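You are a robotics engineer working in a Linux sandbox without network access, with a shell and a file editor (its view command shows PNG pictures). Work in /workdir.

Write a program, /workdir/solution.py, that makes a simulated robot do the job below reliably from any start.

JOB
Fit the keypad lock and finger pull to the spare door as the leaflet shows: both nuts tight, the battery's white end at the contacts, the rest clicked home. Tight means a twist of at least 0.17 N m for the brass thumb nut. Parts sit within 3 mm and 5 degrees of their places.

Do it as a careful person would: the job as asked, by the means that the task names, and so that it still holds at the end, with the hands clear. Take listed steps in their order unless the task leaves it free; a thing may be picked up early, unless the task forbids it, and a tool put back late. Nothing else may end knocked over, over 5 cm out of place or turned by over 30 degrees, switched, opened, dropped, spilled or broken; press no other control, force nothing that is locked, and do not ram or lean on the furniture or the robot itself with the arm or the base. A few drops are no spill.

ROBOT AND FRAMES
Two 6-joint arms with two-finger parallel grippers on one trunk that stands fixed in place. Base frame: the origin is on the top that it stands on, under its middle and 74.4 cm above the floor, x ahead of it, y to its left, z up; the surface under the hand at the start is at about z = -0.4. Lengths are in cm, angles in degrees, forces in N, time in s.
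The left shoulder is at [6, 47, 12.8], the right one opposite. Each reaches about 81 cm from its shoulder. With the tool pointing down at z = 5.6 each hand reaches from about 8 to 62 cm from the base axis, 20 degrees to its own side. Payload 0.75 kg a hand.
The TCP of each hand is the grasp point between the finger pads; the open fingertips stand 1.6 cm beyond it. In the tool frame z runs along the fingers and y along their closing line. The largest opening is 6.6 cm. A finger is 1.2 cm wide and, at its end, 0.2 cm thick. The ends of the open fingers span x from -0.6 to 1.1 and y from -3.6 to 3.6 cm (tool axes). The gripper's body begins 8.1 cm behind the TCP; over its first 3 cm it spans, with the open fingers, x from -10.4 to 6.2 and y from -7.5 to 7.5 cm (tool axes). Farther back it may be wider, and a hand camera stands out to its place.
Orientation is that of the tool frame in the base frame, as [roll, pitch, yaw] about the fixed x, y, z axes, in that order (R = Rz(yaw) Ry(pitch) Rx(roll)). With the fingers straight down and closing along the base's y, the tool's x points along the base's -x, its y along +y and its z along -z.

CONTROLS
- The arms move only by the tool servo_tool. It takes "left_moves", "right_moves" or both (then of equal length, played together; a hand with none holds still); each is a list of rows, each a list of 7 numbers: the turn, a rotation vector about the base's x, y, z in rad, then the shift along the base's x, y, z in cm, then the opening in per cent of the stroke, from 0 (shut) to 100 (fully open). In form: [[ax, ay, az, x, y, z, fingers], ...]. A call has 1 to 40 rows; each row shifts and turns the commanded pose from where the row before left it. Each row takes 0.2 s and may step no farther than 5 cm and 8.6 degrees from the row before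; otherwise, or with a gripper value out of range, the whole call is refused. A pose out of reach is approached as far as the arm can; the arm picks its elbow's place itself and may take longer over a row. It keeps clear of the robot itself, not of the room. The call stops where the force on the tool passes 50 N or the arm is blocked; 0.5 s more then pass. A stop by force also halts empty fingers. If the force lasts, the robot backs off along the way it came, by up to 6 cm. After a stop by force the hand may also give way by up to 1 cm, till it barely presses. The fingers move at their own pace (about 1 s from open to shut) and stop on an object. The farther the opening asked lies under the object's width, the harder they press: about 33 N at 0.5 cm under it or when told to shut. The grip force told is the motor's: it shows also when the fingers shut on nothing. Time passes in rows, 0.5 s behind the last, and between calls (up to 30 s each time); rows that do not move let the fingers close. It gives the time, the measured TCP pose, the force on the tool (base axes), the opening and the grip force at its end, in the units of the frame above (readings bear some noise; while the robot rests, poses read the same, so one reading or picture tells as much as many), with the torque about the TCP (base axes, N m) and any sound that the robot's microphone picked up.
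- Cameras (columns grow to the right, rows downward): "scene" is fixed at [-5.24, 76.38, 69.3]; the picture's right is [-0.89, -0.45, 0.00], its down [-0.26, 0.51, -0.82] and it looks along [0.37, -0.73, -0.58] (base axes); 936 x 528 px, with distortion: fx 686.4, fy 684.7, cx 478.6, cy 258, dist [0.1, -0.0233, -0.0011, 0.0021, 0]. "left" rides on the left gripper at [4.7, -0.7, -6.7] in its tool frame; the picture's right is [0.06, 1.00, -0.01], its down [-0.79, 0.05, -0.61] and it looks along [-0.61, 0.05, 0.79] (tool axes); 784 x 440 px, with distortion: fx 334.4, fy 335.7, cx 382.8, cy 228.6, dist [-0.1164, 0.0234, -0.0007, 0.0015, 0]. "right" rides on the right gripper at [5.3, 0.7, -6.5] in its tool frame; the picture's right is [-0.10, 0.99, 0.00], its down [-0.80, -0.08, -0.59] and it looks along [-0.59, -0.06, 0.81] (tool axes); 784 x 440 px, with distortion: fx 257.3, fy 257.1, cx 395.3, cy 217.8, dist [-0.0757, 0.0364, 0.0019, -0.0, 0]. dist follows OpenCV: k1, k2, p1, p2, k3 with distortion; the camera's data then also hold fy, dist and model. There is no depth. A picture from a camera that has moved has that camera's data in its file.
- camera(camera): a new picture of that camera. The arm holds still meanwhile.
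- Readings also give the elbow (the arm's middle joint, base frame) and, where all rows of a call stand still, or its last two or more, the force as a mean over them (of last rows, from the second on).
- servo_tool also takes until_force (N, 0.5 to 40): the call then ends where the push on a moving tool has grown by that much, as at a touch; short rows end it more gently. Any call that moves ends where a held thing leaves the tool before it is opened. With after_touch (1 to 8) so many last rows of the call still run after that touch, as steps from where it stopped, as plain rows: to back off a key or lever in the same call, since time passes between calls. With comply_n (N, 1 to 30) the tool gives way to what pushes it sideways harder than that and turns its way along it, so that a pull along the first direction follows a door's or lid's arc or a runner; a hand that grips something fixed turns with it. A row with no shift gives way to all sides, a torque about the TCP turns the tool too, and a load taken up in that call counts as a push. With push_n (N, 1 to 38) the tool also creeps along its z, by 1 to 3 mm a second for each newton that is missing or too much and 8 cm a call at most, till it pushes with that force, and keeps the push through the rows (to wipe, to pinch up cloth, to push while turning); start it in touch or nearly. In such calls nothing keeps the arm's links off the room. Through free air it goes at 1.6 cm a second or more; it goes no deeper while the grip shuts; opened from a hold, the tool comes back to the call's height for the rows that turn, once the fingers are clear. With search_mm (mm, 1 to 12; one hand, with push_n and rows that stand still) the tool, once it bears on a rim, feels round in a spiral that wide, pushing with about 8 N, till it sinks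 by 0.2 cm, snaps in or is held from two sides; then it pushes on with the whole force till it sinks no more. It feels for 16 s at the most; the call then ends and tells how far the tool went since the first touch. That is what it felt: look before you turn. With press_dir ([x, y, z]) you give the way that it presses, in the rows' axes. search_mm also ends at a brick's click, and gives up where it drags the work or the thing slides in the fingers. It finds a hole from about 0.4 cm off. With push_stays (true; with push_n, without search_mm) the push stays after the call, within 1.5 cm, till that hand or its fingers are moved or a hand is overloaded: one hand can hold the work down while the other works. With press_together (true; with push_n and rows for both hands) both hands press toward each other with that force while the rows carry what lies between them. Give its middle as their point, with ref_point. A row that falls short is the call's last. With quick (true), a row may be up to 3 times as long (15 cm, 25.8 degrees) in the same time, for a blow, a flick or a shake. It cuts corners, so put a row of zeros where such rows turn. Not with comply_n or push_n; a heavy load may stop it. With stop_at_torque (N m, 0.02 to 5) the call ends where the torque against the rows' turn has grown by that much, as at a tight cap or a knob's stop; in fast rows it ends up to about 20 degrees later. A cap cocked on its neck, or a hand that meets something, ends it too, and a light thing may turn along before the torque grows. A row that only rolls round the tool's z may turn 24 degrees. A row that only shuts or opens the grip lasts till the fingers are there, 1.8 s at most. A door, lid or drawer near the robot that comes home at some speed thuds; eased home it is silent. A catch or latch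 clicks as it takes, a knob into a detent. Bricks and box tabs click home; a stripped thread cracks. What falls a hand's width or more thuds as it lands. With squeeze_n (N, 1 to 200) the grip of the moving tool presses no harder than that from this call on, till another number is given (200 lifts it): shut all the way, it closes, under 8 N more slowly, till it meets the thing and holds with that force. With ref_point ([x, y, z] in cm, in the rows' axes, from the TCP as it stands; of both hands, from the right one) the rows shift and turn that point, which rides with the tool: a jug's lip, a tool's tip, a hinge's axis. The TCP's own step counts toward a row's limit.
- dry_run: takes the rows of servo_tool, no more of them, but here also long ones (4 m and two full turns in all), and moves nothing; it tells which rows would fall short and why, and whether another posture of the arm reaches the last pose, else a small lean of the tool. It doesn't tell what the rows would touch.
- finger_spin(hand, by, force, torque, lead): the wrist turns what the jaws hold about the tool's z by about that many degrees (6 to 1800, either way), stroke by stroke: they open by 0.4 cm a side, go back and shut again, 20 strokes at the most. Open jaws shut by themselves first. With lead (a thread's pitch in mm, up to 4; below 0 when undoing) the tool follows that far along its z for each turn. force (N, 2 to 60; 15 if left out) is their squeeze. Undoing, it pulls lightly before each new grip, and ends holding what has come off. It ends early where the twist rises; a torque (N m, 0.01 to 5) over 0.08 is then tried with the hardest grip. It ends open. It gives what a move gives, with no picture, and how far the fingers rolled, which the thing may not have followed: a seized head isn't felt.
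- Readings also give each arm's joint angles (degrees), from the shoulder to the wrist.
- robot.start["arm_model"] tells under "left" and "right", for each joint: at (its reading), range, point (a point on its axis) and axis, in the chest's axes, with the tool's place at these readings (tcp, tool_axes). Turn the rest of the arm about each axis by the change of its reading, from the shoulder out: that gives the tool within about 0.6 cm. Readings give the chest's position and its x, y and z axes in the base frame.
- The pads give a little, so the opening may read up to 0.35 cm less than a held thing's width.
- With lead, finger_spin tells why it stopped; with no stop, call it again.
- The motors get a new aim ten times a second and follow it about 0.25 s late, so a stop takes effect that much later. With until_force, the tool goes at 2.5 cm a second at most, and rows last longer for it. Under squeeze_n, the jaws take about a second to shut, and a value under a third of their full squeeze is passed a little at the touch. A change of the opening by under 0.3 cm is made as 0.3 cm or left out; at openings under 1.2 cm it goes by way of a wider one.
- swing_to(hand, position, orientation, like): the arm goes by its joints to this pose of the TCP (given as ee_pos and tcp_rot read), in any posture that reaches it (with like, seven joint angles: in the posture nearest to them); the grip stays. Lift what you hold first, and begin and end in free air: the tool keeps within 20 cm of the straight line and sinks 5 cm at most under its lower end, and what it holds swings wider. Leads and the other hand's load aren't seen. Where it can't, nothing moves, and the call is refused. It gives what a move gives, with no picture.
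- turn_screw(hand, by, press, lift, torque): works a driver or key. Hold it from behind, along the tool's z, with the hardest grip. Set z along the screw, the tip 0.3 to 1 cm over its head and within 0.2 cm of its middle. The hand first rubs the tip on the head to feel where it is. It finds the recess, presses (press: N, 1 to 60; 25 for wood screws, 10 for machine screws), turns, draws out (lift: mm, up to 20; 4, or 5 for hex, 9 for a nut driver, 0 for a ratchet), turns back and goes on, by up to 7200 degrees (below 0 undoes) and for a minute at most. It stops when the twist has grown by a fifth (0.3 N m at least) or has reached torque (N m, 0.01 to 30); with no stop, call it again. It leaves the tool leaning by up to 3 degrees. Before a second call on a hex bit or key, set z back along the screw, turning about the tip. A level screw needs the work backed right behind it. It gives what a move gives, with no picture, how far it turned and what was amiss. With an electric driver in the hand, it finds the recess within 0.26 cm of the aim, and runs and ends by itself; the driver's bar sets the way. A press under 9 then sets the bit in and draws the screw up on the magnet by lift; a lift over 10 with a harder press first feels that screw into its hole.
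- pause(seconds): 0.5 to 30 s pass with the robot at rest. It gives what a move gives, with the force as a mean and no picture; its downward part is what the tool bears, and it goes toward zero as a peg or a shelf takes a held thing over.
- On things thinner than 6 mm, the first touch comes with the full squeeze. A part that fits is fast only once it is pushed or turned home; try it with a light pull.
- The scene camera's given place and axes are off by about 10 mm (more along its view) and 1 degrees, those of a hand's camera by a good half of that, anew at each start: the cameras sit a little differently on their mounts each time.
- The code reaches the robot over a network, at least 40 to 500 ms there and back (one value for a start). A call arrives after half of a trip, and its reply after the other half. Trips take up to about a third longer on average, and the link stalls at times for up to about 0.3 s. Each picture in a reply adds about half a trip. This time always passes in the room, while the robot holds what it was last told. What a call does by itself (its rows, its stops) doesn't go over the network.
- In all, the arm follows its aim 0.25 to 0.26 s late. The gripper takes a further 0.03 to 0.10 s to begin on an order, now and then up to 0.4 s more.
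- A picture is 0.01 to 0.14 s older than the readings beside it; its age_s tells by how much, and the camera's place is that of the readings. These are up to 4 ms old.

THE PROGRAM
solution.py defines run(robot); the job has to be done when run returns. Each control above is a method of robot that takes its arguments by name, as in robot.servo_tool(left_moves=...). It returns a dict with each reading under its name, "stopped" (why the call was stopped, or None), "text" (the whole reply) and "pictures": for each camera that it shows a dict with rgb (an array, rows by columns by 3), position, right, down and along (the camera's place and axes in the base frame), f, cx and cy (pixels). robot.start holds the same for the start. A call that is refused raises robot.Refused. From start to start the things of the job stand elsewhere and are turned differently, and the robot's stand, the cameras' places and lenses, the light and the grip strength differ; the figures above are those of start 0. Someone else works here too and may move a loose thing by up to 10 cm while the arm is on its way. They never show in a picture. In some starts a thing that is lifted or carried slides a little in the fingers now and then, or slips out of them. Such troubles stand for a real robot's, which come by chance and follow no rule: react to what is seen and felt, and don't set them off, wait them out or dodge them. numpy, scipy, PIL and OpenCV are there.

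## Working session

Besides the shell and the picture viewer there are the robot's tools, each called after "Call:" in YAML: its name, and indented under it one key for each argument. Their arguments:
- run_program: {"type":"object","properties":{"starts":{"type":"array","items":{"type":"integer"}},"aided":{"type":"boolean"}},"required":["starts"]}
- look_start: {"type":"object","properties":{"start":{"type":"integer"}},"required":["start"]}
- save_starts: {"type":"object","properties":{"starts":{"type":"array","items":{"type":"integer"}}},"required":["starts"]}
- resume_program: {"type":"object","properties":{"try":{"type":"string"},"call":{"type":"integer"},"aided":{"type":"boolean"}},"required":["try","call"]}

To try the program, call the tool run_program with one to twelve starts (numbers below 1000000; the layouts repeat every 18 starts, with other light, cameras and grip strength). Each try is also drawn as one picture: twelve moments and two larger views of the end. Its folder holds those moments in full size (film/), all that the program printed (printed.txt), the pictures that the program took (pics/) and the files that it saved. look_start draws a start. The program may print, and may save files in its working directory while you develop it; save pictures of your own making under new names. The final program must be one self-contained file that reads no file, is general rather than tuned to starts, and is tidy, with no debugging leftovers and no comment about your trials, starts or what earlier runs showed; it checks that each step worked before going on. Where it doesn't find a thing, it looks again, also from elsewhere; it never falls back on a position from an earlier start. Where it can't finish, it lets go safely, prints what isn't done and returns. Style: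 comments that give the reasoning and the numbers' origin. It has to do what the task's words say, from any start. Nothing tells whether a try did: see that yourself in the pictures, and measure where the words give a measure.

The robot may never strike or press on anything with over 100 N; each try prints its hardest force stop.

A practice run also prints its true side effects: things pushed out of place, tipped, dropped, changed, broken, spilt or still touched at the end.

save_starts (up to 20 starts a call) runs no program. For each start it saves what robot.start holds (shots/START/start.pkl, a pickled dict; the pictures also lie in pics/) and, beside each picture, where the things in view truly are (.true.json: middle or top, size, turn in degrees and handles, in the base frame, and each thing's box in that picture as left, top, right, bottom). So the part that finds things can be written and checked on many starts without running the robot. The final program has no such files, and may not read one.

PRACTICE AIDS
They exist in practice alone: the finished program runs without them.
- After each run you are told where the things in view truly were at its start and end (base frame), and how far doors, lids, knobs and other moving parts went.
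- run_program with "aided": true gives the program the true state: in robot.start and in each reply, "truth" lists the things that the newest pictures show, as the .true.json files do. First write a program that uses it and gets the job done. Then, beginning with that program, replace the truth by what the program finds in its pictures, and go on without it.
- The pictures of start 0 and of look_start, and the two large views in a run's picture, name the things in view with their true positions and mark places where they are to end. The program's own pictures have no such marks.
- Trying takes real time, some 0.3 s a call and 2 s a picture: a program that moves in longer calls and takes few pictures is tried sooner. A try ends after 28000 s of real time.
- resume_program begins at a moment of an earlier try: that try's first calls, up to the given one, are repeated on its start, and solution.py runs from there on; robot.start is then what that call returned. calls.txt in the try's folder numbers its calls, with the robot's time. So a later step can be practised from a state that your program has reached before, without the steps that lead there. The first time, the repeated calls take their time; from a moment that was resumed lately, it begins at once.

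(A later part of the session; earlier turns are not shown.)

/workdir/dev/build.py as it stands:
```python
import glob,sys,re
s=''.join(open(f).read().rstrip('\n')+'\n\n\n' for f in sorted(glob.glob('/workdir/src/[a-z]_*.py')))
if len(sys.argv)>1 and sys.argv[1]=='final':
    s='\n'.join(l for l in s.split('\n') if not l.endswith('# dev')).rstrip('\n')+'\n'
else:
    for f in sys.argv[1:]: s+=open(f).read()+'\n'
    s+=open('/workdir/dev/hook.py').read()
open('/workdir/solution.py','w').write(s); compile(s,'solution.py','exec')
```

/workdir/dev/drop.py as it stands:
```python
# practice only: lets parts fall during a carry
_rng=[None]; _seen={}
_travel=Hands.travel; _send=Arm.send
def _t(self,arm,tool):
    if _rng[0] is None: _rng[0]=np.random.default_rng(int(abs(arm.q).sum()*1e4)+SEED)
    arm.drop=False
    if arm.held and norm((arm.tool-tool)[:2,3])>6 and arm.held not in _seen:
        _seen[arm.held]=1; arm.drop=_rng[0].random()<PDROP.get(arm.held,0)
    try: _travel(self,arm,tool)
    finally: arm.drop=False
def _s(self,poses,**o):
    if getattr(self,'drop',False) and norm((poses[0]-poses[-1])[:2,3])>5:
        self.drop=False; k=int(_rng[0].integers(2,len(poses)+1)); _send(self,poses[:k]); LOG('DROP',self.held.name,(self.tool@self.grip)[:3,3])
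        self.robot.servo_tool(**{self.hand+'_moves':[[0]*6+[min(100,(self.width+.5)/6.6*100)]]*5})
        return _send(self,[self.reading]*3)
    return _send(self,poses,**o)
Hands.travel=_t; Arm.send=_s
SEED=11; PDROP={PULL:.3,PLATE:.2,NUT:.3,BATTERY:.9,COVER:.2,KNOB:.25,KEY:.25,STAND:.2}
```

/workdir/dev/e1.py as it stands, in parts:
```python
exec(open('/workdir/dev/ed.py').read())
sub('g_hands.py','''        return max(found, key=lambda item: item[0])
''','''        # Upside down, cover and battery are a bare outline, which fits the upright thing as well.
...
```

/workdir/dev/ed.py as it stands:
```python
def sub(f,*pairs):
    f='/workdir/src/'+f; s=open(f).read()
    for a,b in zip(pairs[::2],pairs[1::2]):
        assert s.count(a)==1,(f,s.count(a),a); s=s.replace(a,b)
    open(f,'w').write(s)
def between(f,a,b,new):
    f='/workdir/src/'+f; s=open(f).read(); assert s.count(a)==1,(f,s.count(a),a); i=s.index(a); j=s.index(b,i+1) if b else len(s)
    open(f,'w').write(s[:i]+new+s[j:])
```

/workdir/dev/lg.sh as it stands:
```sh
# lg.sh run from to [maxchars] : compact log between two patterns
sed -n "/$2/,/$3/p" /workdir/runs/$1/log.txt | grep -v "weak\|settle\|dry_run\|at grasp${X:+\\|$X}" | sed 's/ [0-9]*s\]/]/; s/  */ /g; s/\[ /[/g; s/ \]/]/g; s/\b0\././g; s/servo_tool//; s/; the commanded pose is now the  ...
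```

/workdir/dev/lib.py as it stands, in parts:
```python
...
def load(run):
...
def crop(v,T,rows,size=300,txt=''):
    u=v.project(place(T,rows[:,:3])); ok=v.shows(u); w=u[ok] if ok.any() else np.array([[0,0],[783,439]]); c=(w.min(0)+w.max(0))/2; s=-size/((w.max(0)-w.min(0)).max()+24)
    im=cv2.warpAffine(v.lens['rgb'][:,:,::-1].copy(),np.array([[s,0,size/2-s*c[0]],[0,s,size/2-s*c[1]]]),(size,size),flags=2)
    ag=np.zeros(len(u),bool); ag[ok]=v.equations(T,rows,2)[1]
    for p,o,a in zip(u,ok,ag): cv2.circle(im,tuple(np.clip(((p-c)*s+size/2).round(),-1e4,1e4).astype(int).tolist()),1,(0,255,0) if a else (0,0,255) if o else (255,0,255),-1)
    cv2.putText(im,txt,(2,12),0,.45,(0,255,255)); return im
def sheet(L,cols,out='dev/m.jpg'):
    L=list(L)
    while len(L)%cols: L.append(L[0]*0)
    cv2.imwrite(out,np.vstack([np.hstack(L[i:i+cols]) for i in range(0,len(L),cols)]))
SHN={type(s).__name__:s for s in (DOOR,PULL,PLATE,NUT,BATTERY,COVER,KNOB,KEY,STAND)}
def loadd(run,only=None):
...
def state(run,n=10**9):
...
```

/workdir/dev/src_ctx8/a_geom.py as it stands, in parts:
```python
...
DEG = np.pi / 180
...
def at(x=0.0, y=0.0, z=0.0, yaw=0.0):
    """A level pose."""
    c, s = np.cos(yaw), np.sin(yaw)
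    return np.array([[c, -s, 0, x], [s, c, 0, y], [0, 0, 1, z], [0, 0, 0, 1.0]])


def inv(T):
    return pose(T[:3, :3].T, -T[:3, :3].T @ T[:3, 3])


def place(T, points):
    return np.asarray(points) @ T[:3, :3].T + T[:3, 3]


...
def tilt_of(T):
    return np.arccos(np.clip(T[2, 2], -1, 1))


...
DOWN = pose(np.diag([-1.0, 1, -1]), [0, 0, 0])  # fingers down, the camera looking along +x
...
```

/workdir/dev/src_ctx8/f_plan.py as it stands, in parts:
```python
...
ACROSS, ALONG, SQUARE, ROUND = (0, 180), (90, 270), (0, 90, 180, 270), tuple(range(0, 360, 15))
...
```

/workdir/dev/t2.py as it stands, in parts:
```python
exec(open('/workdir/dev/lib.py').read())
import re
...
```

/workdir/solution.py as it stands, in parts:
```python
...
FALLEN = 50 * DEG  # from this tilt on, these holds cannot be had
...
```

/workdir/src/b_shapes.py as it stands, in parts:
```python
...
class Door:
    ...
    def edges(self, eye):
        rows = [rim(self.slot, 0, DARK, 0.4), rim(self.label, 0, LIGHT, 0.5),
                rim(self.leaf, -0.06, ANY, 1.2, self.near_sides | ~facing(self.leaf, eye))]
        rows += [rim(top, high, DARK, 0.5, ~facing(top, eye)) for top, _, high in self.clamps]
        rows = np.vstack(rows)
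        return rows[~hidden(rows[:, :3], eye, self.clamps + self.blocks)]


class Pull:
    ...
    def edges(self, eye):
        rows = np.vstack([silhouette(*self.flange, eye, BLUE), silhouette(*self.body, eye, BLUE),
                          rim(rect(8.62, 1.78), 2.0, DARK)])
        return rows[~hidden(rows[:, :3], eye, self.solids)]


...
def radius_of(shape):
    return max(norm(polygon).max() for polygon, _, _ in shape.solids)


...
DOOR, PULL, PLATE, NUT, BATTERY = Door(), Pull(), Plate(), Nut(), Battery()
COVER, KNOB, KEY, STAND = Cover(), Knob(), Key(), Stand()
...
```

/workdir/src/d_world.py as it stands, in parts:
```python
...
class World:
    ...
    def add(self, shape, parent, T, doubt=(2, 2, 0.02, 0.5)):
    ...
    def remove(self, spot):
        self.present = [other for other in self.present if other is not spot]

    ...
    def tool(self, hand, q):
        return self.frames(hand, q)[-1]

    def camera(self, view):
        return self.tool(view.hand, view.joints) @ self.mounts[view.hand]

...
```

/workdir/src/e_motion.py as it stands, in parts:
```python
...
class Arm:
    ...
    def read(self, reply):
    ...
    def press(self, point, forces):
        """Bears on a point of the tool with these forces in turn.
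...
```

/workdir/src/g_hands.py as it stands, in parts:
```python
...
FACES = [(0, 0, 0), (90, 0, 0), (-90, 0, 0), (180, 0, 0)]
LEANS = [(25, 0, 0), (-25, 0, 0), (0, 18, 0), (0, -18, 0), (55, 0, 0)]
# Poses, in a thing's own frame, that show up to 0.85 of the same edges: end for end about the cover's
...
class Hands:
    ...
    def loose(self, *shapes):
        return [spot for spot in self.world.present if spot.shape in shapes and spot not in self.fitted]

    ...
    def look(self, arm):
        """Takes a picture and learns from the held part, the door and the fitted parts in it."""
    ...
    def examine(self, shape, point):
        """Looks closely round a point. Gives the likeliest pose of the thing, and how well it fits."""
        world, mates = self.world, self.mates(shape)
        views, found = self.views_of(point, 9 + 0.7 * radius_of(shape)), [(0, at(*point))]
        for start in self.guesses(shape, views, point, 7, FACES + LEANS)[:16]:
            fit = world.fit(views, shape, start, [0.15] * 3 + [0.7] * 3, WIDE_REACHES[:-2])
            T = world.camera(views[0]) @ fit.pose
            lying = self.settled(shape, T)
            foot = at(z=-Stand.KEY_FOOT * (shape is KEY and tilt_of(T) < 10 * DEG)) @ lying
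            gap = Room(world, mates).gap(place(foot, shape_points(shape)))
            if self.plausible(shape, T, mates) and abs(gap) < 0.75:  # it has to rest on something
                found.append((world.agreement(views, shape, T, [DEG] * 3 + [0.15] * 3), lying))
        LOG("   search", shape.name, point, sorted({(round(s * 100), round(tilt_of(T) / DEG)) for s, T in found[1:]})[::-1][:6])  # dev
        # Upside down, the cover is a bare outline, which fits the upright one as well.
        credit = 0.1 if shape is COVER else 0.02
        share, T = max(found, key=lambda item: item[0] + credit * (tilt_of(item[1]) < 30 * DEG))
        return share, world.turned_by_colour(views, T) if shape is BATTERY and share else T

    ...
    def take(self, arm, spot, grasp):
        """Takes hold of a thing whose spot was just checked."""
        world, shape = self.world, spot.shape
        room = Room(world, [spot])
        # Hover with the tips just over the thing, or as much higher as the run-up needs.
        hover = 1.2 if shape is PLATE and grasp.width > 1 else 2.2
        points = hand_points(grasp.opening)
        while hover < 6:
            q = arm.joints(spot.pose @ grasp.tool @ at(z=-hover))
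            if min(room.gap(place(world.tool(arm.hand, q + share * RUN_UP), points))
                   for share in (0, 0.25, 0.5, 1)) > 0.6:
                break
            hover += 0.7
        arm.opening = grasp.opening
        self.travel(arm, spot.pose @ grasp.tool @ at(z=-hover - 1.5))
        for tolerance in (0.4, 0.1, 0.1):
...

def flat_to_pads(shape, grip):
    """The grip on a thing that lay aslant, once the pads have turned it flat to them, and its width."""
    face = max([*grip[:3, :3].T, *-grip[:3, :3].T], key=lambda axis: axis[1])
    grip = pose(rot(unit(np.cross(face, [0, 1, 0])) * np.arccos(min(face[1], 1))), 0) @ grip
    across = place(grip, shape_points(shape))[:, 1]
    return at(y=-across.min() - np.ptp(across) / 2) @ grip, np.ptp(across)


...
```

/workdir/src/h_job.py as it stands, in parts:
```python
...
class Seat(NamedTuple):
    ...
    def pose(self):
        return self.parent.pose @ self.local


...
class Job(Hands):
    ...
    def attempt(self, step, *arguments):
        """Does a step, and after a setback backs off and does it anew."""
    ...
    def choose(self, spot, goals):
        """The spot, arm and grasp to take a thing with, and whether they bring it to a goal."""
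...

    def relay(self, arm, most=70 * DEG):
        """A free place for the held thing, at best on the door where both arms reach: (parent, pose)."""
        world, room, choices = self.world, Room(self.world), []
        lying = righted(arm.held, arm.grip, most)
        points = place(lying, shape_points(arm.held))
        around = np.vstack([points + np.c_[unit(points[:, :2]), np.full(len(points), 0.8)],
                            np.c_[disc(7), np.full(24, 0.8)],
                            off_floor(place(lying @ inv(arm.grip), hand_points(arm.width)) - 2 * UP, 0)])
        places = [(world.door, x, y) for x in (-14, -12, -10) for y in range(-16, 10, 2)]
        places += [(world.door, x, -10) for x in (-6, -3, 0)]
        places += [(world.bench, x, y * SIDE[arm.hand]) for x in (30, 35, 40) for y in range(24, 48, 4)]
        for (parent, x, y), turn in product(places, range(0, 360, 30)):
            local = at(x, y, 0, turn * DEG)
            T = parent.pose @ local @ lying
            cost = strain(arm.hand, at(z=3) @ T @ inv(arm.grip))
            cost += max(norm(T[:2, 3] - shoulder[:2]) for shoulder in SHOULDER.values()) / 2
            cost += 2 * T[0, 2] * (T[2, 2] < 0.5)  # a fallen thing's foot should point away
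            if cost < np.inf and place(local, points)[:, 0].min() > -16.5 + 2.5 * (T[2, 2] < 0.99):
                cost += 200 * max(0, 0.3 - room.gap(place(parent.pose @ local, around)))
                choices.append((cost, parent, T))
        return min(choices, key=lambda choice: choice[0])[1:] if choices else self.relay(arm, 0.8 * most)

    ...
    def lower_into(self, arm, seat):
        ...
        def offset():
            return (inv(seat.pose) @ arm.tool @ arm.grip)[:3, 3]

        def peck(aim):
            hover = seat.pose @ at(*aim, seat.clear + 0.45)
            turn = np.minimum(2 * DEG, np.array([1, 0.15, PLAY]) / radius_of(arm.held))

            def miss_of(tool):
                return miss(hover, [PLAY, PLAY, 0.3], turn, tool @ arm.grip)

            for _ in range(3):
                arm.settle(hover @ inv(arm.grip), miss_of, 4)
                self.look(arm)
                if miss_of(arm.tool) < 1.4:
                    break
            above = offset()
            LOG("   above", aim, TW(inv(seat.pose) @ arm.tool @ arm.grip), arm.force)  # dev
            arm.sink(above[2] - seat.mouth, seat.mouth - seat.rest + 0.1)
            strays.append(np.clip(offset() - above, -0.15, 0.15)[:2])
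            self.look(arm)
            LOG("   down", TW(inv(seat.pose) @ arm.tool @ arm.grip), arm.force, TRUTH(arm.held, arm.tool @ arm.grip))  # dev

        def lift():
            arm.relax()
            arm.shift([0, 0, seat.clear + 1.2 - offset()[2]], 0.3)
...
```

```bash
cd /workdir && sed -n '110,$p' src/f_plan.py | sed -n 1,100p; X="grip\|hover\|settle\|weak\|again\|search\|> " W=120 bash dev/lg.sh 039_start94 "== key$" "zzz" 2300
```

```text
def grasps(shape, T):
    """The grasps of a thing at T.

    One that has fallen over is taken at a slant toward its foot: the hand then turns it up by
    leaning the other way. A plain hold from above only serves to move it where there is room.
    """
    if tilt_of(T) < FALLEN:
        return upright_grasps(shape)
    foot = -T[:2, 2] if tilt_of(T) < 135 * DEG else T[:2, 1]
    turns = (0,) if tilt_of(T) < 135 * DEG else ALONG if shape is PULL else SQUARE
    points = shape_points(shape)
    if shape in (KEY, PLATE):  # by the bow, and by the plate proper
        points = points[(points[:, 2] >= 1.5) == (shape is KEY)]
    out = []
    for frame in (at(yaw=np.arctan2(foot[1], foot[0]) + turn * DEG) for turn in turns):
        body = place(inv(frame) @ T, points)
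        size = np.ptp(body, axis=0)
        x, y, z = body.min(0) + size / 2
        if size[1] < STROKE - 0.5:
            width, tips = size[1], z - min(0.8, size[2] / 2 + 0.1)
            ways = ((0, 40, 0), (0, 33, 2), (180, -33, 2), (0, 0, 12), (180, 0, 12))
        else:
            width, tips, ways = size[0], z + size[2] / 2 - 1.5, ((90, 0, 0), (270, 0, 0))
        out += [Grasp(inv(T) @ frame @ holding(x, y, tips, turn, lean), width,
                      min(width + spare, STROKE), shape is KEY and lean != 0, cost + (spare < 1))
                for turn, lean, cost in ways for spare in (1.6, 0.8) if width < STROKE]
    return out


def righted(shape, grip, most):
    """How a held thing can be set down: as nearly upright as the hand's body and this turn allow."""
    hanging = DOWN @ grip
    axis = unit(np.cross(hanging[:3, 2], UP))
    for turn in np.linspace(min(tilt_of(hanging), most), 0, 20):
        lying = resting(shape, rot(axis * turn) @ hanging[:3, :3])
        if place(lying @ inv(grip), BODY_POINTS)[:, 2].min() > 1:
            break
    return lying


def strain(hand, tool):
    """How awkward a pose is for an arm; infinite where there is no room for a run-up to it."""
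    q = inverse(hand, tool)
    spare = np.array([5, 8, 16, 60, 125, 8]) * DEG  # also keeps elbow and wrist from stretching
    if q is None or any(q < JOINT_LOW + spare) or any(q > JOINT_HIGH - 6 * DEG):
        return np.inf
    links = np.linspace(SHOULDER[hand], place(tool, [0, 0, -HAND]), 12)
    if norm(links[:, :2]).min() < 13 or tool[0, 3] < NEAR_END:  # the arm would brush the mast
        return np.inf
    return (q[5] / 2)**2 + q[3]**2 + max(0, 40 - q[2] / DEG) / 8


def off_floor(points, floor):
    """The points, with those near the surface raised, so that it does not count as in the way."""
    return np.c_[points[:, :2], np.maximum(points[:, 2], floor + 0.75)]


def grasp_cost(room, hand, shape, T, grasp):
    """The cost of this grasp on a thing at T; infinite without reach or room for it."""
    tool = T @ grasp.tool
    cost = grasp.cost + max(strain(hand, tool), strain(hand, tool @ at(z=-3)))
    if cost == np.inf:
        return cost
    fingers = off_floor(place(tool, hand_points(grasp.opening)), underside(shape, T))
    gap = min(room.gap(fingers), room.gap(place(tool, BODY_POINTS)) - 0.7)
    cost += 2 * room.trespass(fingers) + 20 * max(0, 1.2 - length_left(hand, tool @ at(z=-3)))
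    # As a last resort a finger's sloping back may slide down an edge: the joints give that much.
    return cost + 6 * max(0, 0.7 - gap) + 40 * max(0, 0.15 - gap) if gap > -0.35 else np.inf


def way_out(room, hand, shape, T, grasp):
    """The moves by which a thing has to slide before it can be lifted; None if it cannot."""
    points, floor = place(T, shape_points(shape)), underside(shape, T)
    grown = points + np.c_[unit(points[:, :2] - T[:2, 3]) * 0.3, 0 * points[:, 0]]
    column = np.vstack([grown + lift * UP for lift in (1.1, 2, 3)])
    if room.gap(column) > 0.2 and grasp.width:
        return []

    def moved(heading, turn, distance):
        shift = T[:2, 3] + distance * np.array([np.cos(heading * DEG), np.sin(heading * DEG)])
        return at(*shift, 0, turn * distance * DEG) @ at(*-T[:2, 3])

    def can_lift(move, cost):
        return grasp.width or any(grasp_cost(room, hand, shape, move @ T, other) < cost
                                  for other in grasps(shape, T) if other.width and other.cost < cost)

    # The spindle and the contacts may rest against the door's edge, and the pull fills the gap
    # under it: so only what is lower than that gap, or well higher, has to keep clear.
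    sliding = off_floor(np.vstack([points[abs(points[:, 2] - floor - 2.1) > 0.26],
                                   place(T @ grasp.tool, hand_points(grasp.width))]), floor)
    least = min(room.gap(sliding) - 0.03, 0.25)
    for turns in [(0,), (3, -3, 6, -6)][:2 if grasp.width else 1]:  # degrees for each cm
        ways = list(product(ROUND, turns))
        for distance in range(1, 16):
            moves = {way: moved(*way, distance) for way in ways}
            ways = [way for way, move in moves.items() if room.gap(place(move, sliding)) > least
                    and strain(hand, move @ T @ grasp.tool) < np.inf]
            gaps = [(room.gap(place(moves[way], column)), way) for way in ways]
            for gap, way in sorted(gaps, reverse=True):
                if gap > 0.7 and can_lift(moves[way], 2 + 2 * distance):
[969] == key
[970] fetch key stand right False [21.14 -31.71 -.96] [. .15 1.98] r[. . 90.]
[987] shut 4.31 [.14 -.07 .1] r[.2 .4 .2] [1.32 1.13 3.33]
[999] put [.06 .02 -.12] r[.2 -.1 .] .00 [.1 3.9 12.8]
[1004] fetch key left True [18.01 -.11 3.6] [-. -.15 3.68] r[-. -. -90.]
[1020] shut 2.28 [-.01 -.01 .09] r[-. . -.2] [-.77 .81 2.28]
[1026] DROP key [24.54 7.61 13.15]
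[1029] SLIP key 2.28 .00 [24.53 7.69 13.1]
[1029] !! the key has slipped
[1032] == key
[1047] found [20.75 7.65 6.72] truth-est [.45 -.35 -3.82] yaw -1.3 tilt 90
[1048] fetch key left False [20.75 7.65 6.72] [. .52 1.67] r[-104.1 104.1 37.9]
[1061] shut .00 [.32 -.05 .12] r[.4 -1.1 1.] [2.1 -8.34 -.43]
[1063] !! the key was missed by the fingers
[1069] !!! backing off the left hand is held down
[1070] == key
[1085] found [22.86 8.15 3.24] truth-est [-1.66 1.35 -.34] yaw .2 tilt 90
[1085] !! the key cannot be got from where it lies
[1088] == key
[1100] found [22.86 8.16 3.23] truth-est [-1.66 1.34 -.33] yaw .1 tilt 90
[1100] !! the key cannot be got from where it lies
[1103] == key
[1115] found [23.07 11.96 3.23] truth-est [-1.87 -2.46 -.33] yaw 89.8 tilt 90
[1116] fetch key left False [23.07 11.96 3.23] [. -1.18 2.51] r[69.3 69.3 -69.3]
[1131] shut 2.70 [.08 -.4 -.57] r[1.4 .6 -.1] [-.8 -.05 14.47]
[1144] put [-.04 .23 -.3] r[. . -.1] 34.06 [.5 -2. 2.1]
[1164] found [21.9 9.15 2.46] truth-est [-2. -3.05 .44] yaw 76.1 tilt 90
[1165] fetch key left True [21.9 9.15 2.46] [.01 .58 3.47] r[-34.7 -34.3 -85.8]
[1181] shut 2.28 [-.07 -.85 -.69] r[-.4 -.3 .9] [-5.39 -3.18 16.24]
[1201] above [-.03 .06] [-.1 .44 1.69] r[11.2 -. .8] [-.34 -.72 1.58]
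[1209] down [-.15 .57 -.12] r[7.8 -.6 1.7] [.37 -.63 3.02] truth-est [-.31 -.87 1.45] yaw -1.6 tilt 164
[1218] above [0, .7] [. .77 1.55] r[2.1 -.3 -.4] [-.3 -.7 1.38]
[1227] down [.01 .73 -.28] r[1.5 -. .] [.36 -.84 2.91] truth-est [-.45 -.16 1.51] yaw .0 tilt 174
[1227] gauge [-.04 .87 .4]
[1244] above [-.01 -.04] [-.05 .22 1.51] r[3.5 .2 .1] [-.17 -.35 1.73]
[1253] down [.09 .28 -.4] r[-8.1 .9 .5] [.57 -.54 2.82] truth-est [-.47 -.32 1.6] yaw -.4 tilt 175
[1259] pushed [-.11 -1.67 39.14] False
[1272] seated key .87 [.1 .08 -.4 .01] truth-est [-.4 -.1 1.55] yaw -.3 tilt 180
[1283] pushed [.75 -1.47 41.15] False
[1294] seated key .54 [. . . .] truth-est [-.7
```

```bash
cd /workdir && python - <<'EOF'
exec(open('dev/ed.py').read())
sub('f_plan.py','''ALONG if shape is PULL else SQUARE''','''ALONG if radius_of(shape) > 4 else SQUARE''')
sub('h_job.py','''most=70 * DEG''','''most=80 * DEG''','''0.8 * most''','''0.9 * most''',
'''            strays.append(np.clip(offset() - above, -0.15, 0.15)[:2])
            self.look(arm)
''','''            strays.append(np.clip(offset() - above, -0.15, 0.15)[:2])
            self.look(arm)
            if deep < offset()[2] < seat.mouth - 0.15:  # it has started in, and the fit is tight
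                arm.press(arm.grip[:3, 3], [[0, 0, -force] for force in (12, 15, 18, 18, 18)])
                self.look(arm)
''')
EOF
awk -F'[][ ]' '$2>=1033 && $2<=1202' runs/039_start94/log.txt | grep "again\|hover\|grip\|search\|at grasp" | sed 's/ [0-9]*s\]/]/; s/  */ /g; s/\b0\././g' | cut -c1-110; grep -n "^class Key" -A22 src/b_shapes.py | cut -d- -f2-; python dev/pics.py 039_start94:1039,1043,1047,1052,1156,1160,1164,1169,1170,1183
```

```text
[1047] search key [24.53 7.69 2.91] [(77, 180), (56, 51), (55, 89), (53, 50), (52, 54), (50, 0)]
[1052] again key [(54, .75), (52, .72), (54, .75), (30, .81)]
[1058] hover 50 .83 [ .02 -.11 .02] r[-. -. -1.4]
[1060] at grasp [ .34 -.01 .09] r[ .4 -1. 1.1] [ 2.2 -12.2 -.1] truth-est [ .03 1.25 -3.75] yaw -11.8 tilt 90
[1085] search key [20.87 7.65 2.93] [(96, 90), (95, 90), (85, 90), (83, 59), (62, 25), (55, 25)]
[1100] search key [22.86 8.15 2.94] [(94, 90), (93, 90), (92, 90), (91, 90), (87, 89), (74, 78)]
[1115] search key [22.86 8.16 2.93] [(92, 90), (91, 90), (81, 81), (45, 98), (44, 23), (39, 58)]
[1120] again key [(52, .9), (58, .81)]
[1125] hover 49 .88 [-.02 .1 -. ] r[-.1 .2 -. ]
[1130] at grasp [ .06 -.13 -.54] r[ .5 .3 -. ] [-1.3 2.4 16.9] truth-est [-1.95 -2.51 -.34] yaw 89.9 tilt 83
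[1133] grip 1 1.00 change [-.02 -.04 .36] r[-. 8.7 -.4]
[1140] grip 38 .62 change [-.12 .22 -.11] r[ .2 -.3 4.2]
[1164] search key [22.33 5.73 2.9 ] [(93, 77), (91, 90), (90, 90), (83, 97), (60, 33), (56, 32)]
[1169] again key [(41, .93)]
[1175] hover 55 1.00 [.06 .09 .05] r[ .1 -.8 -.2]
[1180] at grasp [-. -.03 -.73] r[-.8 -1.4 . ] [ -1.6 -10.4 16.2] truth-est [-2.06 -3.05 .48] yaw 76.6 tilt 90
[1183] grip 33 1.00 change [ .01 .01 -.01] r[ .1 -.3 .2]
[1190] grip 39 .89 change [ .05 .02 -.06] r[ .3 -8.4 .1]
[1194] grip 41 .85 change [-.35 -. .36] r[-.1 8.5 .4]
[1198] grip 41 .91 change [-.14 .02 .19] r[ .5 -3.2 .4]
[1201] grip 43 .90 change [-.34 -.01 .34] r[-.1 7.8 -.1]
229:class Key:
    """The red bow is a thin core, padded all round; the blade shows only from the side."""
    name, face, period, cell = "key", 3.0, np.pi, 0.15
    PADDING = 0.28
    core = (rect(1.83, 0.04), 1.78, 3.59)
    corners = np.array([[0.915 * x, 0, 2.685 + 0.905 * z, 0.707 * x, 0, -0.707 * z, x, 0, z, RED, 0.1, 1]
                        for x in (-1, 1) for z in (-1, 1)])
    solids = [(rect(2.4, 0.6), 1.5, 3.87), (rect(0.8, 0.2), 0, 1.5)]
    blade = np.vstack([line([-0.41, 0, 0], [0.41, 0, 0], -UP, ANY, 0.2)]
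                      + [line([x, 0, low], [x, 0, high], [x, 0, 0], ANY, 0.2)
                         for half, low, high in ((0.41, 0, 1.1), (0.62, 1.1, 1.5))
                         for x in (-half, half)])

    def edges(self, eye):
        front = np.r_[0, np.sign(eye[1]), np.zeros(10)]
        rows = np.vstack([silhouette(*self.core, eye, RED, 0.15), self.corners])
        outward = unit(np.cross(rows[:, 3:6], rows[:, :3] - eye))
        rows[:, 6:9] = outward * np.sign((outward * rows[:, 6:9]).sum(1))[:, None]
        rows[:, :3] += self.PADDING * rows[:, 6:9]
        return np.vstack([rows, self.blade + 0.1 * front]) if abs(eye[1]) > eye[2] - 2 else rows


class Stand:
```

View /workdir/dev/m.jpg

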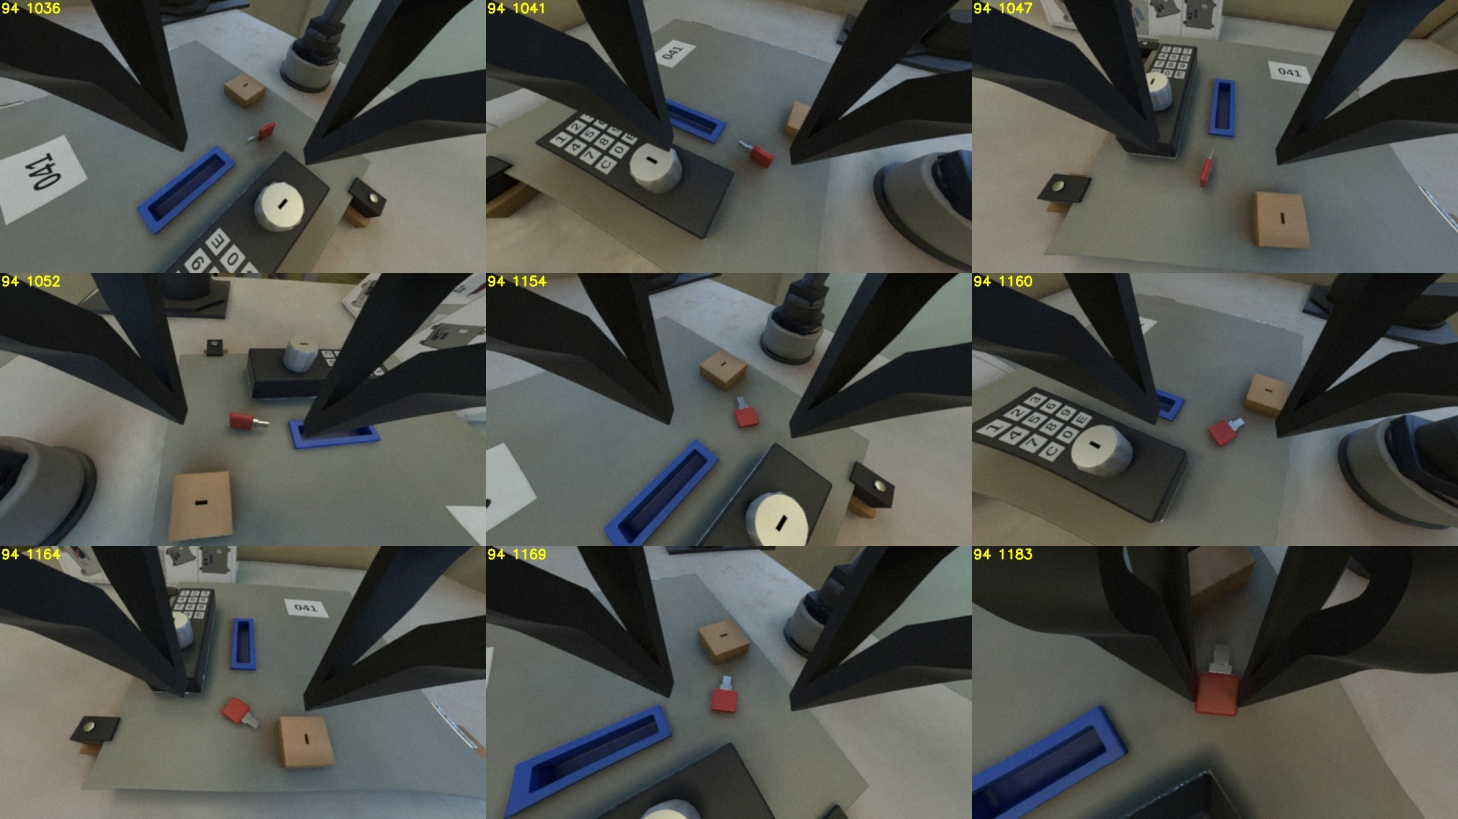

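```bash
cd /workdir && python - <<'EOF'
exec(open('dev/ed.py').read())
sub('g_hands.py','''(0, -18, 0), (55, 0, 0)]''','''(0, -18, 0), (55, 0, 0), (0, -90, 0)]''')
between('g_hands.py','''        # Upside down, the cover is a bare''','''        return share, world.turned''','''        share, T = max(found, key=lambda item: item[0] + credit(shape, item[1]))
''')
sub('g_hands.py','''def flat_to_pads(''','''def credit(shape, T):
    """What speaks for a pose besides its edges: things mostly lie flat on a face, and upright.

    Upside down the cover is a bare outline, which fits the upright one as well.
    """
    flat, upright = abs(T[2, :3]).max() > np.cos(DEG), tilt_of(T) < 30 * DEG
    return 0.05 * flat + upright * (0.1 if shape is COVER else 0.02)


def flat_to_pads(''')
EOF
cat > dev/t3.py <<'EOF'
exec(open('/workdir/dev/lib.py').read())
import re
from multiprocessing import Pool
NM={s.name:s for s in SHN.values()}
def one(a):
    run,n,name,p,old=a; S=NM[name]; J=state(run,n); W=J.world; A,_=loadd(run,set(range(n-24,n+1))); A=[v for v in A if 'camera' in v.d][-3:]
    W.camera=lambda v:v.d['camera']
    out=[]; globals()['LOG']=lambda *a: out.append(a[-1]); J.views_of=lambda *a:A
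    s,T=J.examine(S,p); v=A[1]
    return f'{run[:3]}/{run[9:]} {n} {name[:9]} {s:.2f} {tilt_of(T)/DEG:.0f} true {old}',crop(v,inv(W.camera(v))@T,S.edges(place(inv(T),W.camera(v)[:3,3])),130,f'{run[9:]} {n}')
C=[]
for f in sorted(glob.glob('/workdir/runs/0[23]*/log.txt')):
    if f.split('/')[-2]<'029' or '036' in f: continue
    for m in re.finditer(r'\[(\d+) \d+s\] +search ([a-z ]+) \[([^\]]*)\].*\n(?:.*colours.*\n)?.*found.*tilt (\d+)',open(f).read()):
        if m[2]=='key' and int(m[1])<(1200 if '039_start94' in f else 1e9) or int(m[4]) not in (0,90,180): C.append((f.split('/')[-2],int(m[1]),m[2],np.array(m[3].split(),float),m[4]))
def safe(a):
    try: return one(a)
    except Exception as e: return f'{a[:3]} {e!r}',np.zeros((130,130,3),np.uint8)
R=Pool(6).map(safe,C[:40])
print(' | '.join(r for r,_ in R))
sheet([i for _,i in R],10)
EOF
python dev/t3.py
```

```text
029/35 226 lock plat 0.39 18 true 44 | 029/35 262 lock plat 0.99 0 true 3 | 029/35 1990 key 1.00 0 true 0 | 029/37 176 lock plat 0.86 24 true 24 | 029/39 954 key 0.98 0 true 0 | 029/39 994 key 0.81 97 true 96 | 029/44 326 finger pu 0.40 0 true 1 | 029/46 286 thumb nut 0.81 180 true 1 | 030/63 847 knob 0.77 180 true 83 | 030/71 207 finger pu 0.94 72 true 72 | 032/80 253 lock plat 0.98 6 true 6 | 032/80 292 lock plat 0.98 6 true 6 | 034/84 109 finger pu 0.83 72 true 72 | 034/84 145 finger pu 0.82 72 true 72 | 034/84 181 finger pu 0.82 72 true 72 | 034/84 218 finger pu 0.83 72 true 72 | 034/84 433 finger pu 0.00 0 true 72 | 034/84 648 finger pu 0.32 95 true 72 | 034/84 869 finger pu 0.00 0 true 72 | 034/84 1071 finger pu 0.00 0 true 72 | 034/84 1281 finger pu 0.23 90 true 72 | 034/84 1510 finger pu 0.18 90 true 72 | 034/87 1410 key 1.00 90 true 90 | 035/84 1102 key 0.93 90 true 90 | 035/90 210 lock plat 0.95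 0 true 1 | 035/93 1128 key 0.87 90 true 90 | 035/93 1192 key 0.85 90 true 90 | 035/93 1241 key 0.82 90 true 90 | 035/94 886 battery 0.92 180 true 136 | 035/94 1952 key 1.00 90 true 90 | 035/94 2184 key 0.44 0 true 90 | 035/94 2300 key 0.90 90 true 90 | 035/98 811 battery 0.89 16 true 16 | 038/99 195 lock plat 0.86 24 true 24 | 039/100 1215 keypad co 0.94 173 true 170 | 039/100 1288 keypad co 0.72 180 true 176 | 039/100 1351 keypad co 0.95 180 true 177 | 039/100 1468 keypad co 0.96 154 true 154 | 039/100 1500 keypad co 0.81 167 true 167 | 039/100 1557 keypad co 0.88 102 true 102
```

View /workdir/dev/m.jpg

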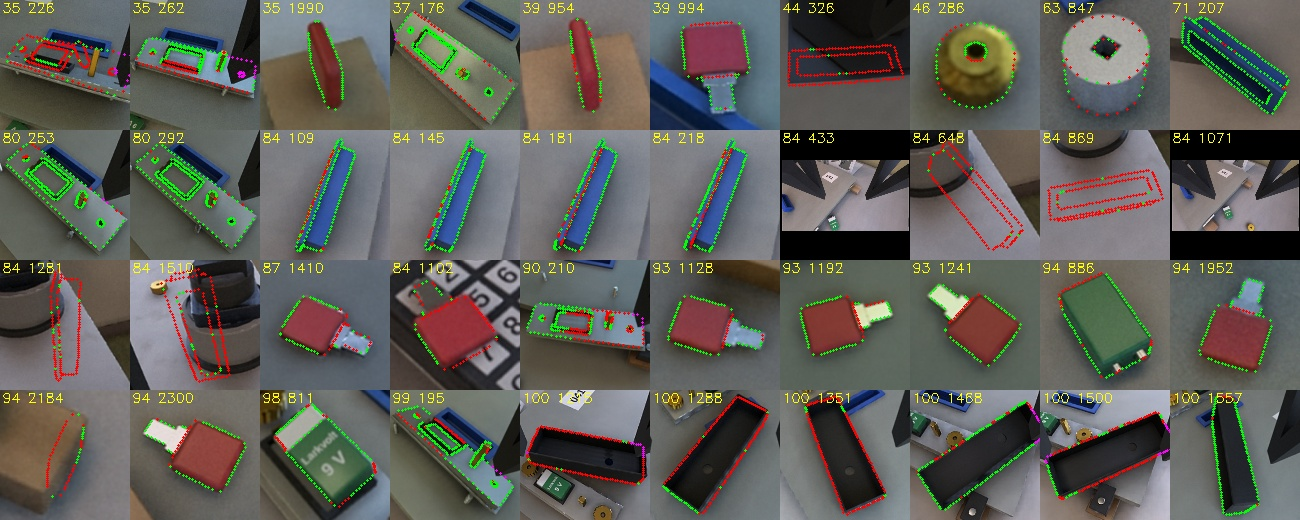

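```bash
cd /workdir && sed -i 's/C\[:40\]/[c for c in C if c[0]=="039_start94" and c[2]=="key"]/' dev/t3.py && python dev/t3.py; python dev/build.py dev/drop.py; cat > dev/t4.py <<'EOF'
exec(open('/workdir/dev/lib.py').read())
for run,n in (('039_start100',849),('039_start100',914),('039_start100',963),('039_start100',1029)):
    J=state(run,n); J.tried=[]; sp=J.loose(COVER)[-1]
    try:
        _,arm,g,d=J.choose(sp,[J.world.door.pose@at(0,7.5)]); arm.held=COVER; arm.grip=inv(g.tool); arm.width=5.5
        p,T=J.relay(arm); print(n,arm.hand,'lean %.0f'%(tilt_of(sp.pose@g.tool@DOWN)/DEG),'put tilt %.0f'%(tilt_of(T)/DEG),'tool',(T@g.tool)[:3,2],(T@g.tool)[:3,3],place(inv(J.world.door.pose),T[:3,3]))
    except Exception as e: print(n,repr(e))
EOF
python dev/t4.py
```

```text
039/94 1047 key 0.87 90 true 90 | 039/94 1085 key 0.96 90 true 90 | 039/94 1100 key 0.94 90 true 90 | 039/94 1115 key 0.91 90 true 90 | 039/94 1164 key 0.91 90 true 90
849 left lean 40 put tilt 68 tool [ 0.04 -0.95 -0.32] [27.29  1.24 11.84] [-10.     1.33   8.09]
914 left lean 40 put tilt 68 tool [-0.82 -0.47 -0.32] [30.96 24.55  7.98] [-5.1  24.32  4.29]
963 left lean 40 put tilt 68 tool [-0.82 -0.47 -0.32] [30.96 24.55  8.  ] [-5.1  24.33  4.29]
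1029 right lean 40 put tilt 68 tool [-0.47  0.82 -0.32] [ 40.55 -32.96   7.99] [  1.93 -33.82   4.29]
```

View /workdir/dev/m.jpg

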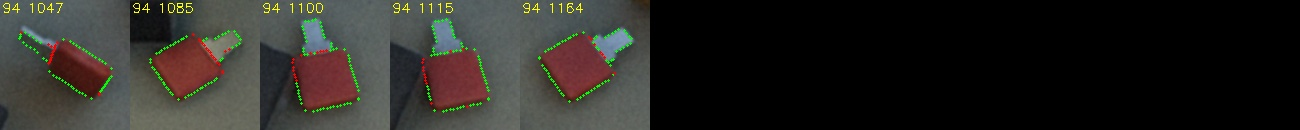

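```bash
cd /workdir && cat > dev/flip.py <<'EOF'
# practice only: just gets the cover into a hand, upright
def _a(self):
    self.attempt(self.survey); door=self.world.door
    for s in self.loose(COVER): self.world.remove(s)
    self.fitted+=[self.world.add(PLATE,door,door.pose@at(0,7.5),(.1,.1,.1,.03))]
    self.world.lost[COVER]=door.pose@at(-2,12)
    arm=self.attempt(self.fetch,COVER,[door.pose@at(0,7.5)])
    yield
Job.assemble=_a
EOF
python dev/build.py dev/flip.py; grep "== keypad\|found\|put" runs/039_start103/log.txt | sed -n '/== keypad/,$p' | sed 's/ [0-9]*s\]/]/; s/  */ /g; s/\b0\././g' | cut -c1-90 | head -8
```

```text
[1086] == keypad cover
[1112] == keypad cover
[1156] found [43.88 20.39 2.17] truth-est [-.68 .41 -2.77] yaw .8 tilt 180
[1188] put [-.51 .13 -.43] r[-.6 -1.2 . ] 109.82 [-2.3 4.6 9.6]
[1220] found [23.43 -8.65 6.06] truth-est [-.33 .25 -2.86] yaw .7 tilt 180
[1256] put [ .26 -.18 -.29] r[ .6 1.2 -.3] 109.95 [ 7.5 5.9 12.3]
[1285] found [29. 4.98 6.05] truth-est [-.4 .32 -2.85] yaw .5 tilt 177
[1316] put [.04 .12 .3 ] r[ .6 -.4 -.7] 114.91 [-2. .9 6.2]
```

Call:
resume_program:
  try: "039_start100"
  call: 802
  aided: true

```text
start 100: the program ran to its end; ended at 2315 s after 345 calls; force stops 0; side effects: none; picture: runs/040_start100/film.png
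truly, at the start (base frame, cm): lock plate middle [27.5, 20.3, 1.5], turned -132.0 degrees; blue finger pull middle [39.8, -27.7, 0.3], turned 129.0 degrees; brass thumb nut middle [15.1, -14.8, 0.0], turned 157.0 degrees; brass thumb nut middle [27.2, -29.5, 0.0], turned -110.0 degrees; green block battery middle [42.1, 18.5, 0.2], turned 0.0 degrees; keypad cover middle [24.7, 33.6, 0.8], turned 79.0 degrees; silver lock knob middle [16.2, -0.2, 0.5], turned 119.0 degrees; red master key middle [34.1, -38.6, 1.9], turned 107.0 degrees; keypad lock leaflet middle [62.2, 19.4, 12.5], turned -72.0 degrees; key stand middle [34.1, -38.6, 0.2], turned -73.0 degrees
truly, at the end (base frame, cm): lock plate middle [36.7, 8.3, 5.3], turned -87.0 degrees; blue finger pull middle [37.0, 0.7, 2.6], turned 93.0 degrees; brass thumb nut middle [30.1, 7.9, 4.8], turned 175.0 degrees; brass thumb nut middle [43.3, 8.6, 4.8], turned -117.0 degrees; green block battery middle [38.5, 8.4, 5.0], turned -86.0 degrees; keypad cover middle [25.1, 0.3, 4.6], turned -177.0 degrees; silver lock knob middle [16.2, -0.2, 0.5], turned 119.0 degrees; red master key middle [34.1, -38.6, 1.9], turned 107.0 degrees; key stand middle [34.1, -38.6, 0.2], turned -73.0 degrees
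Trying again: the keypad cover is not under the hand.
Trying again: the keypad cover is not under the hand.
Trying again: the keypad cover is not under the hand.
Trying again: the keypad cover is not under the hand.
Trying again: the keypad cover is not under the hand.
Trying again: the keypad cover is not under the hand.
Trying again: the keypad cover is not under the hand.
Not done: lock plate, near nut, far nut, battery, keypad cover, knob, key, key stand back in its place.
```

```bash
cd /workdir; grep "fetch\|again\|hover\|put\|found\|!!" runs/040_start100/log.txt | sed 's/ [0-9]*s\]/]/; s/  */ /g; s/\b0\././g; s/keypad cover//' | cut -c1-88 | head -44
```

```text
[90] found [34.78 20.85 2.21] truth-est [-.28 .25 -2.91] yaw .4 tilt 180
[91] fetch  left False [34.78 20.85 2.21] [-.52 . .44] r[-169.1 -. 61.6]
[96] again  [(88, .69), (96, .75), (95, .74), (84, .66)]
[103] hover 38 .41 [ .15 -.07 -.09] r[-1.3 .6 -.1]
[103] !! the  is not under the hand
[108] fetch  left False [34.3 20.77 1.87] [-.66 . .82] r[ . -147. -.]
[114] again  [(113, .88), (102, .8), (87, .68), (86, .67)]
[115] fetch  left False [34.92 22.7 1.86] [-.52 . .44] r[-169.1 -. 61.6]
[119] again  [(94, .73), (101, .79), (94, .73), (82, .64)]
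[120] fetch  left False [34.31 22.5 1.74] [.52 . .44] r[ . 140. .]
[124] again  [(98, .77), (102, .8), (86, .67), (90, .7)]
[130] hover 32 .35 [-.12 .06 .01] r[. .8 .3]
[130] !! the  is not under the hand
[135] fetch  left False [34.13 22.42 1.71] [.66 . .82] r[-172.6 . -51.1]
[139] again  [(112, .88), (114, .89), (112, .88), (89, .7)]
[140] fetch  left False [34.61 24.38 1.71] [-.52 . .44] r[-169.1 -. 61.6]
[144] again  [(110, .86), (93, .73), (90, .7), (93, .73)]
[145] fetch  left False [34.08 24.08 1.7 ] [ .52 -. .44] r[ -. 140. -.]
[149] again  [(91, .71), (91, .71), (97, .76), (92, .72)]
[155] hover 45 .45 [-1.03 -.12 .01] r[.1 .9 1.5]
[155] !! the  is not under the hand
[160] fetch  left False [33.94 24. 1.68] [ .66 -. .82] r[172.6 . 51.1]
[165] again  [(103, .8), (103, .8), (103, .8), (95, .74)]
[166] fetch  left False [34.27 25.66 1.59] [ .52 -. .44] r[ -. 140. -.]
[170] again  [(108, .84), (96, .75), (96, .75), (96, .75)]
[171] fetch  left False [33.78 25.29 1.64] [-.52 . .44] r[-169.1 -. 61.6]
[175] again  [(103, .8), (96, .75), (96, .75), (96, .75)]
[180] hover 57 .61 [-.06 -.03 -.03] r[-.3 -.6 .2]
[184] hover 28 .30 [ .26 -.03 -.1 ] r[-.6 .9 -.6]
[184] !! the  is not under the hand
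[189] fetch  left False [33.81 25.31 1.61] [.52 . .44] r[ . 140. .]
[194] again  [(121, .95), (121, .95), (87, .68), (87, .68)]
[195] fetch  left False [33.76 26.37 1.61] [.52 . .44] r[ . 140. .]
[199] again  [(110, .86), (98, .77), (94, .73), (98, .77)]
[206] hover 26 .27 [-.42 .03 -.09] r[ .7 -.9 .6]
[206] !! the  is not under the hand
[211] fetch  left False [33.31 26.07 1.52] [-.52 -. .44] r[169.1 -. -61.6]
[215] again  [(118, .92), (118, .92), (91, .71), (84, .66)]
[216] fetch  left False [32.98 27.61 1.6 ] [-.52 -. .44] r[169.1 -. -61.6]
[220] again  [(100, .78), (100, .78), (101, .79), (100, .78)]
[227] hover 24 .26 [ .12 -.01 -.12] r[-.5 1.1 -.3]
[227] !! the  is not under the hand
[232] fetch  left False [32.67 27.21 1.53] [ .52 -. .44] r[ -. 140. -.]
[236] again  [(108, .84), (112, .88), (108, .84), (93, .73)]
```

```bash
cd /workdir; python dev/build.py final; awk 'length>105' solution.py; grep -n "LOG\|TRUTH\|_D\b\|VIEW(\|# dev\|open(\|truth" solution.py; python -c "import solution"; wc -l solution.py
grep "fetch\|put\|found\|shut\|!!" runs/040_start100/log.txt | sed 's/ [0-9]*s\]/]/; s/  */ /g; s/\b0\././g; s/keypad cover//' | cut -c1-95 | tail -9
cat > dev/t5.py <<'EOF'
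import pickle
V=pickle.load(open('/workdir/runs/040_start100/dev.pkl','rb'))['views']; last=None
for v in V:
    for t in v['truth']:
        if 'cover' in t['name']:
            c=[round(x,1) for x in t['centre']]
            if c!=last: print(v['n'],c,end=' | '); last=c
EOF
python dev/t5.py
```

```text
2261 solution.py
[248] !! the  is not under the hand
[252] fetch  left False [31.9 28.59 1.56] [ .52 -. .44] r[ -. 140. -.]
[259] fetch  left False [31.23 29.97 1.48] [ .52 -. .44] r[ -. 140. -.]
[277] shut 5.52 [ . -.02 .18] r[-.3 -.1 .4] [ .09 -1.22 3.33]
[286] put [-.28 .01 -.07] r[-.1 . . ] 67.83 [ . -1.3 2.2]
[303] found [28. 2.7 3.93] truth-est [-.8 .1 -.83] yaw -.2 tilt 26
[304] fetch  left True [28. 2.7 3.93] [.15 . 2.78] r[. . .]
[321] shut 5.52 [ .11 -.04 .01] r[.1 .3 .3] [-.47 1.44 1.35]
[337] put [-.03 -.02 -.02] r[-. -.1 .1] .00 [-.2 -3. 11.4]
7 [34.5, 21.1, 0.8] | 103 [34.5, 22.9, 0.8] | 130 [34.1, 24.1, 1.6] | 139 [34.2, 24.5, 0.8] | 155 [33.9, 25.4, 1.2] | 165 [33.8, 25.7, 0.8] | 180 [33.4, 26.3, 1.5] | 184 [33.4, 26.6, 0.8] | 206 [32.7, 27.7, 0.8] | 227 [31.7, 28.9, 0.8] | 248 [30.7, 29.8, 0.8] | 279 [30.8, 29.8, 0.8] | 284 [27.5, -0.1, 17.1] | 295 [27.2, 2.8, 5.7] | 332 [25.2, 0.0, 8.1] | 
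```

```bash
cd /workdir && python - <<'EOF'
exec(open('dev/ed.py').read())
sub('g_hands.py','''        hover = 1.2 if shape is PLATE and grasp.width > 1 else 2.2
''','''        hover = 1.2 if shape is PLATE and grasp.width > 1 else 2.2
        hover += 2 * (shape is COVER and tilt_of(spot.pose) > FALLEN)  # held deep, and at a slant
''')
EOF
python dev/build.py final; awk 'length>105' solution.py; grep -n "LOG\|TRUTH\|_D\b\|VIEW(\|# dev\|open(\|truth" solution.py; python -c "import solution; print('ok')"; cp solution.py dev/final_a.py
```

```text
ok
```

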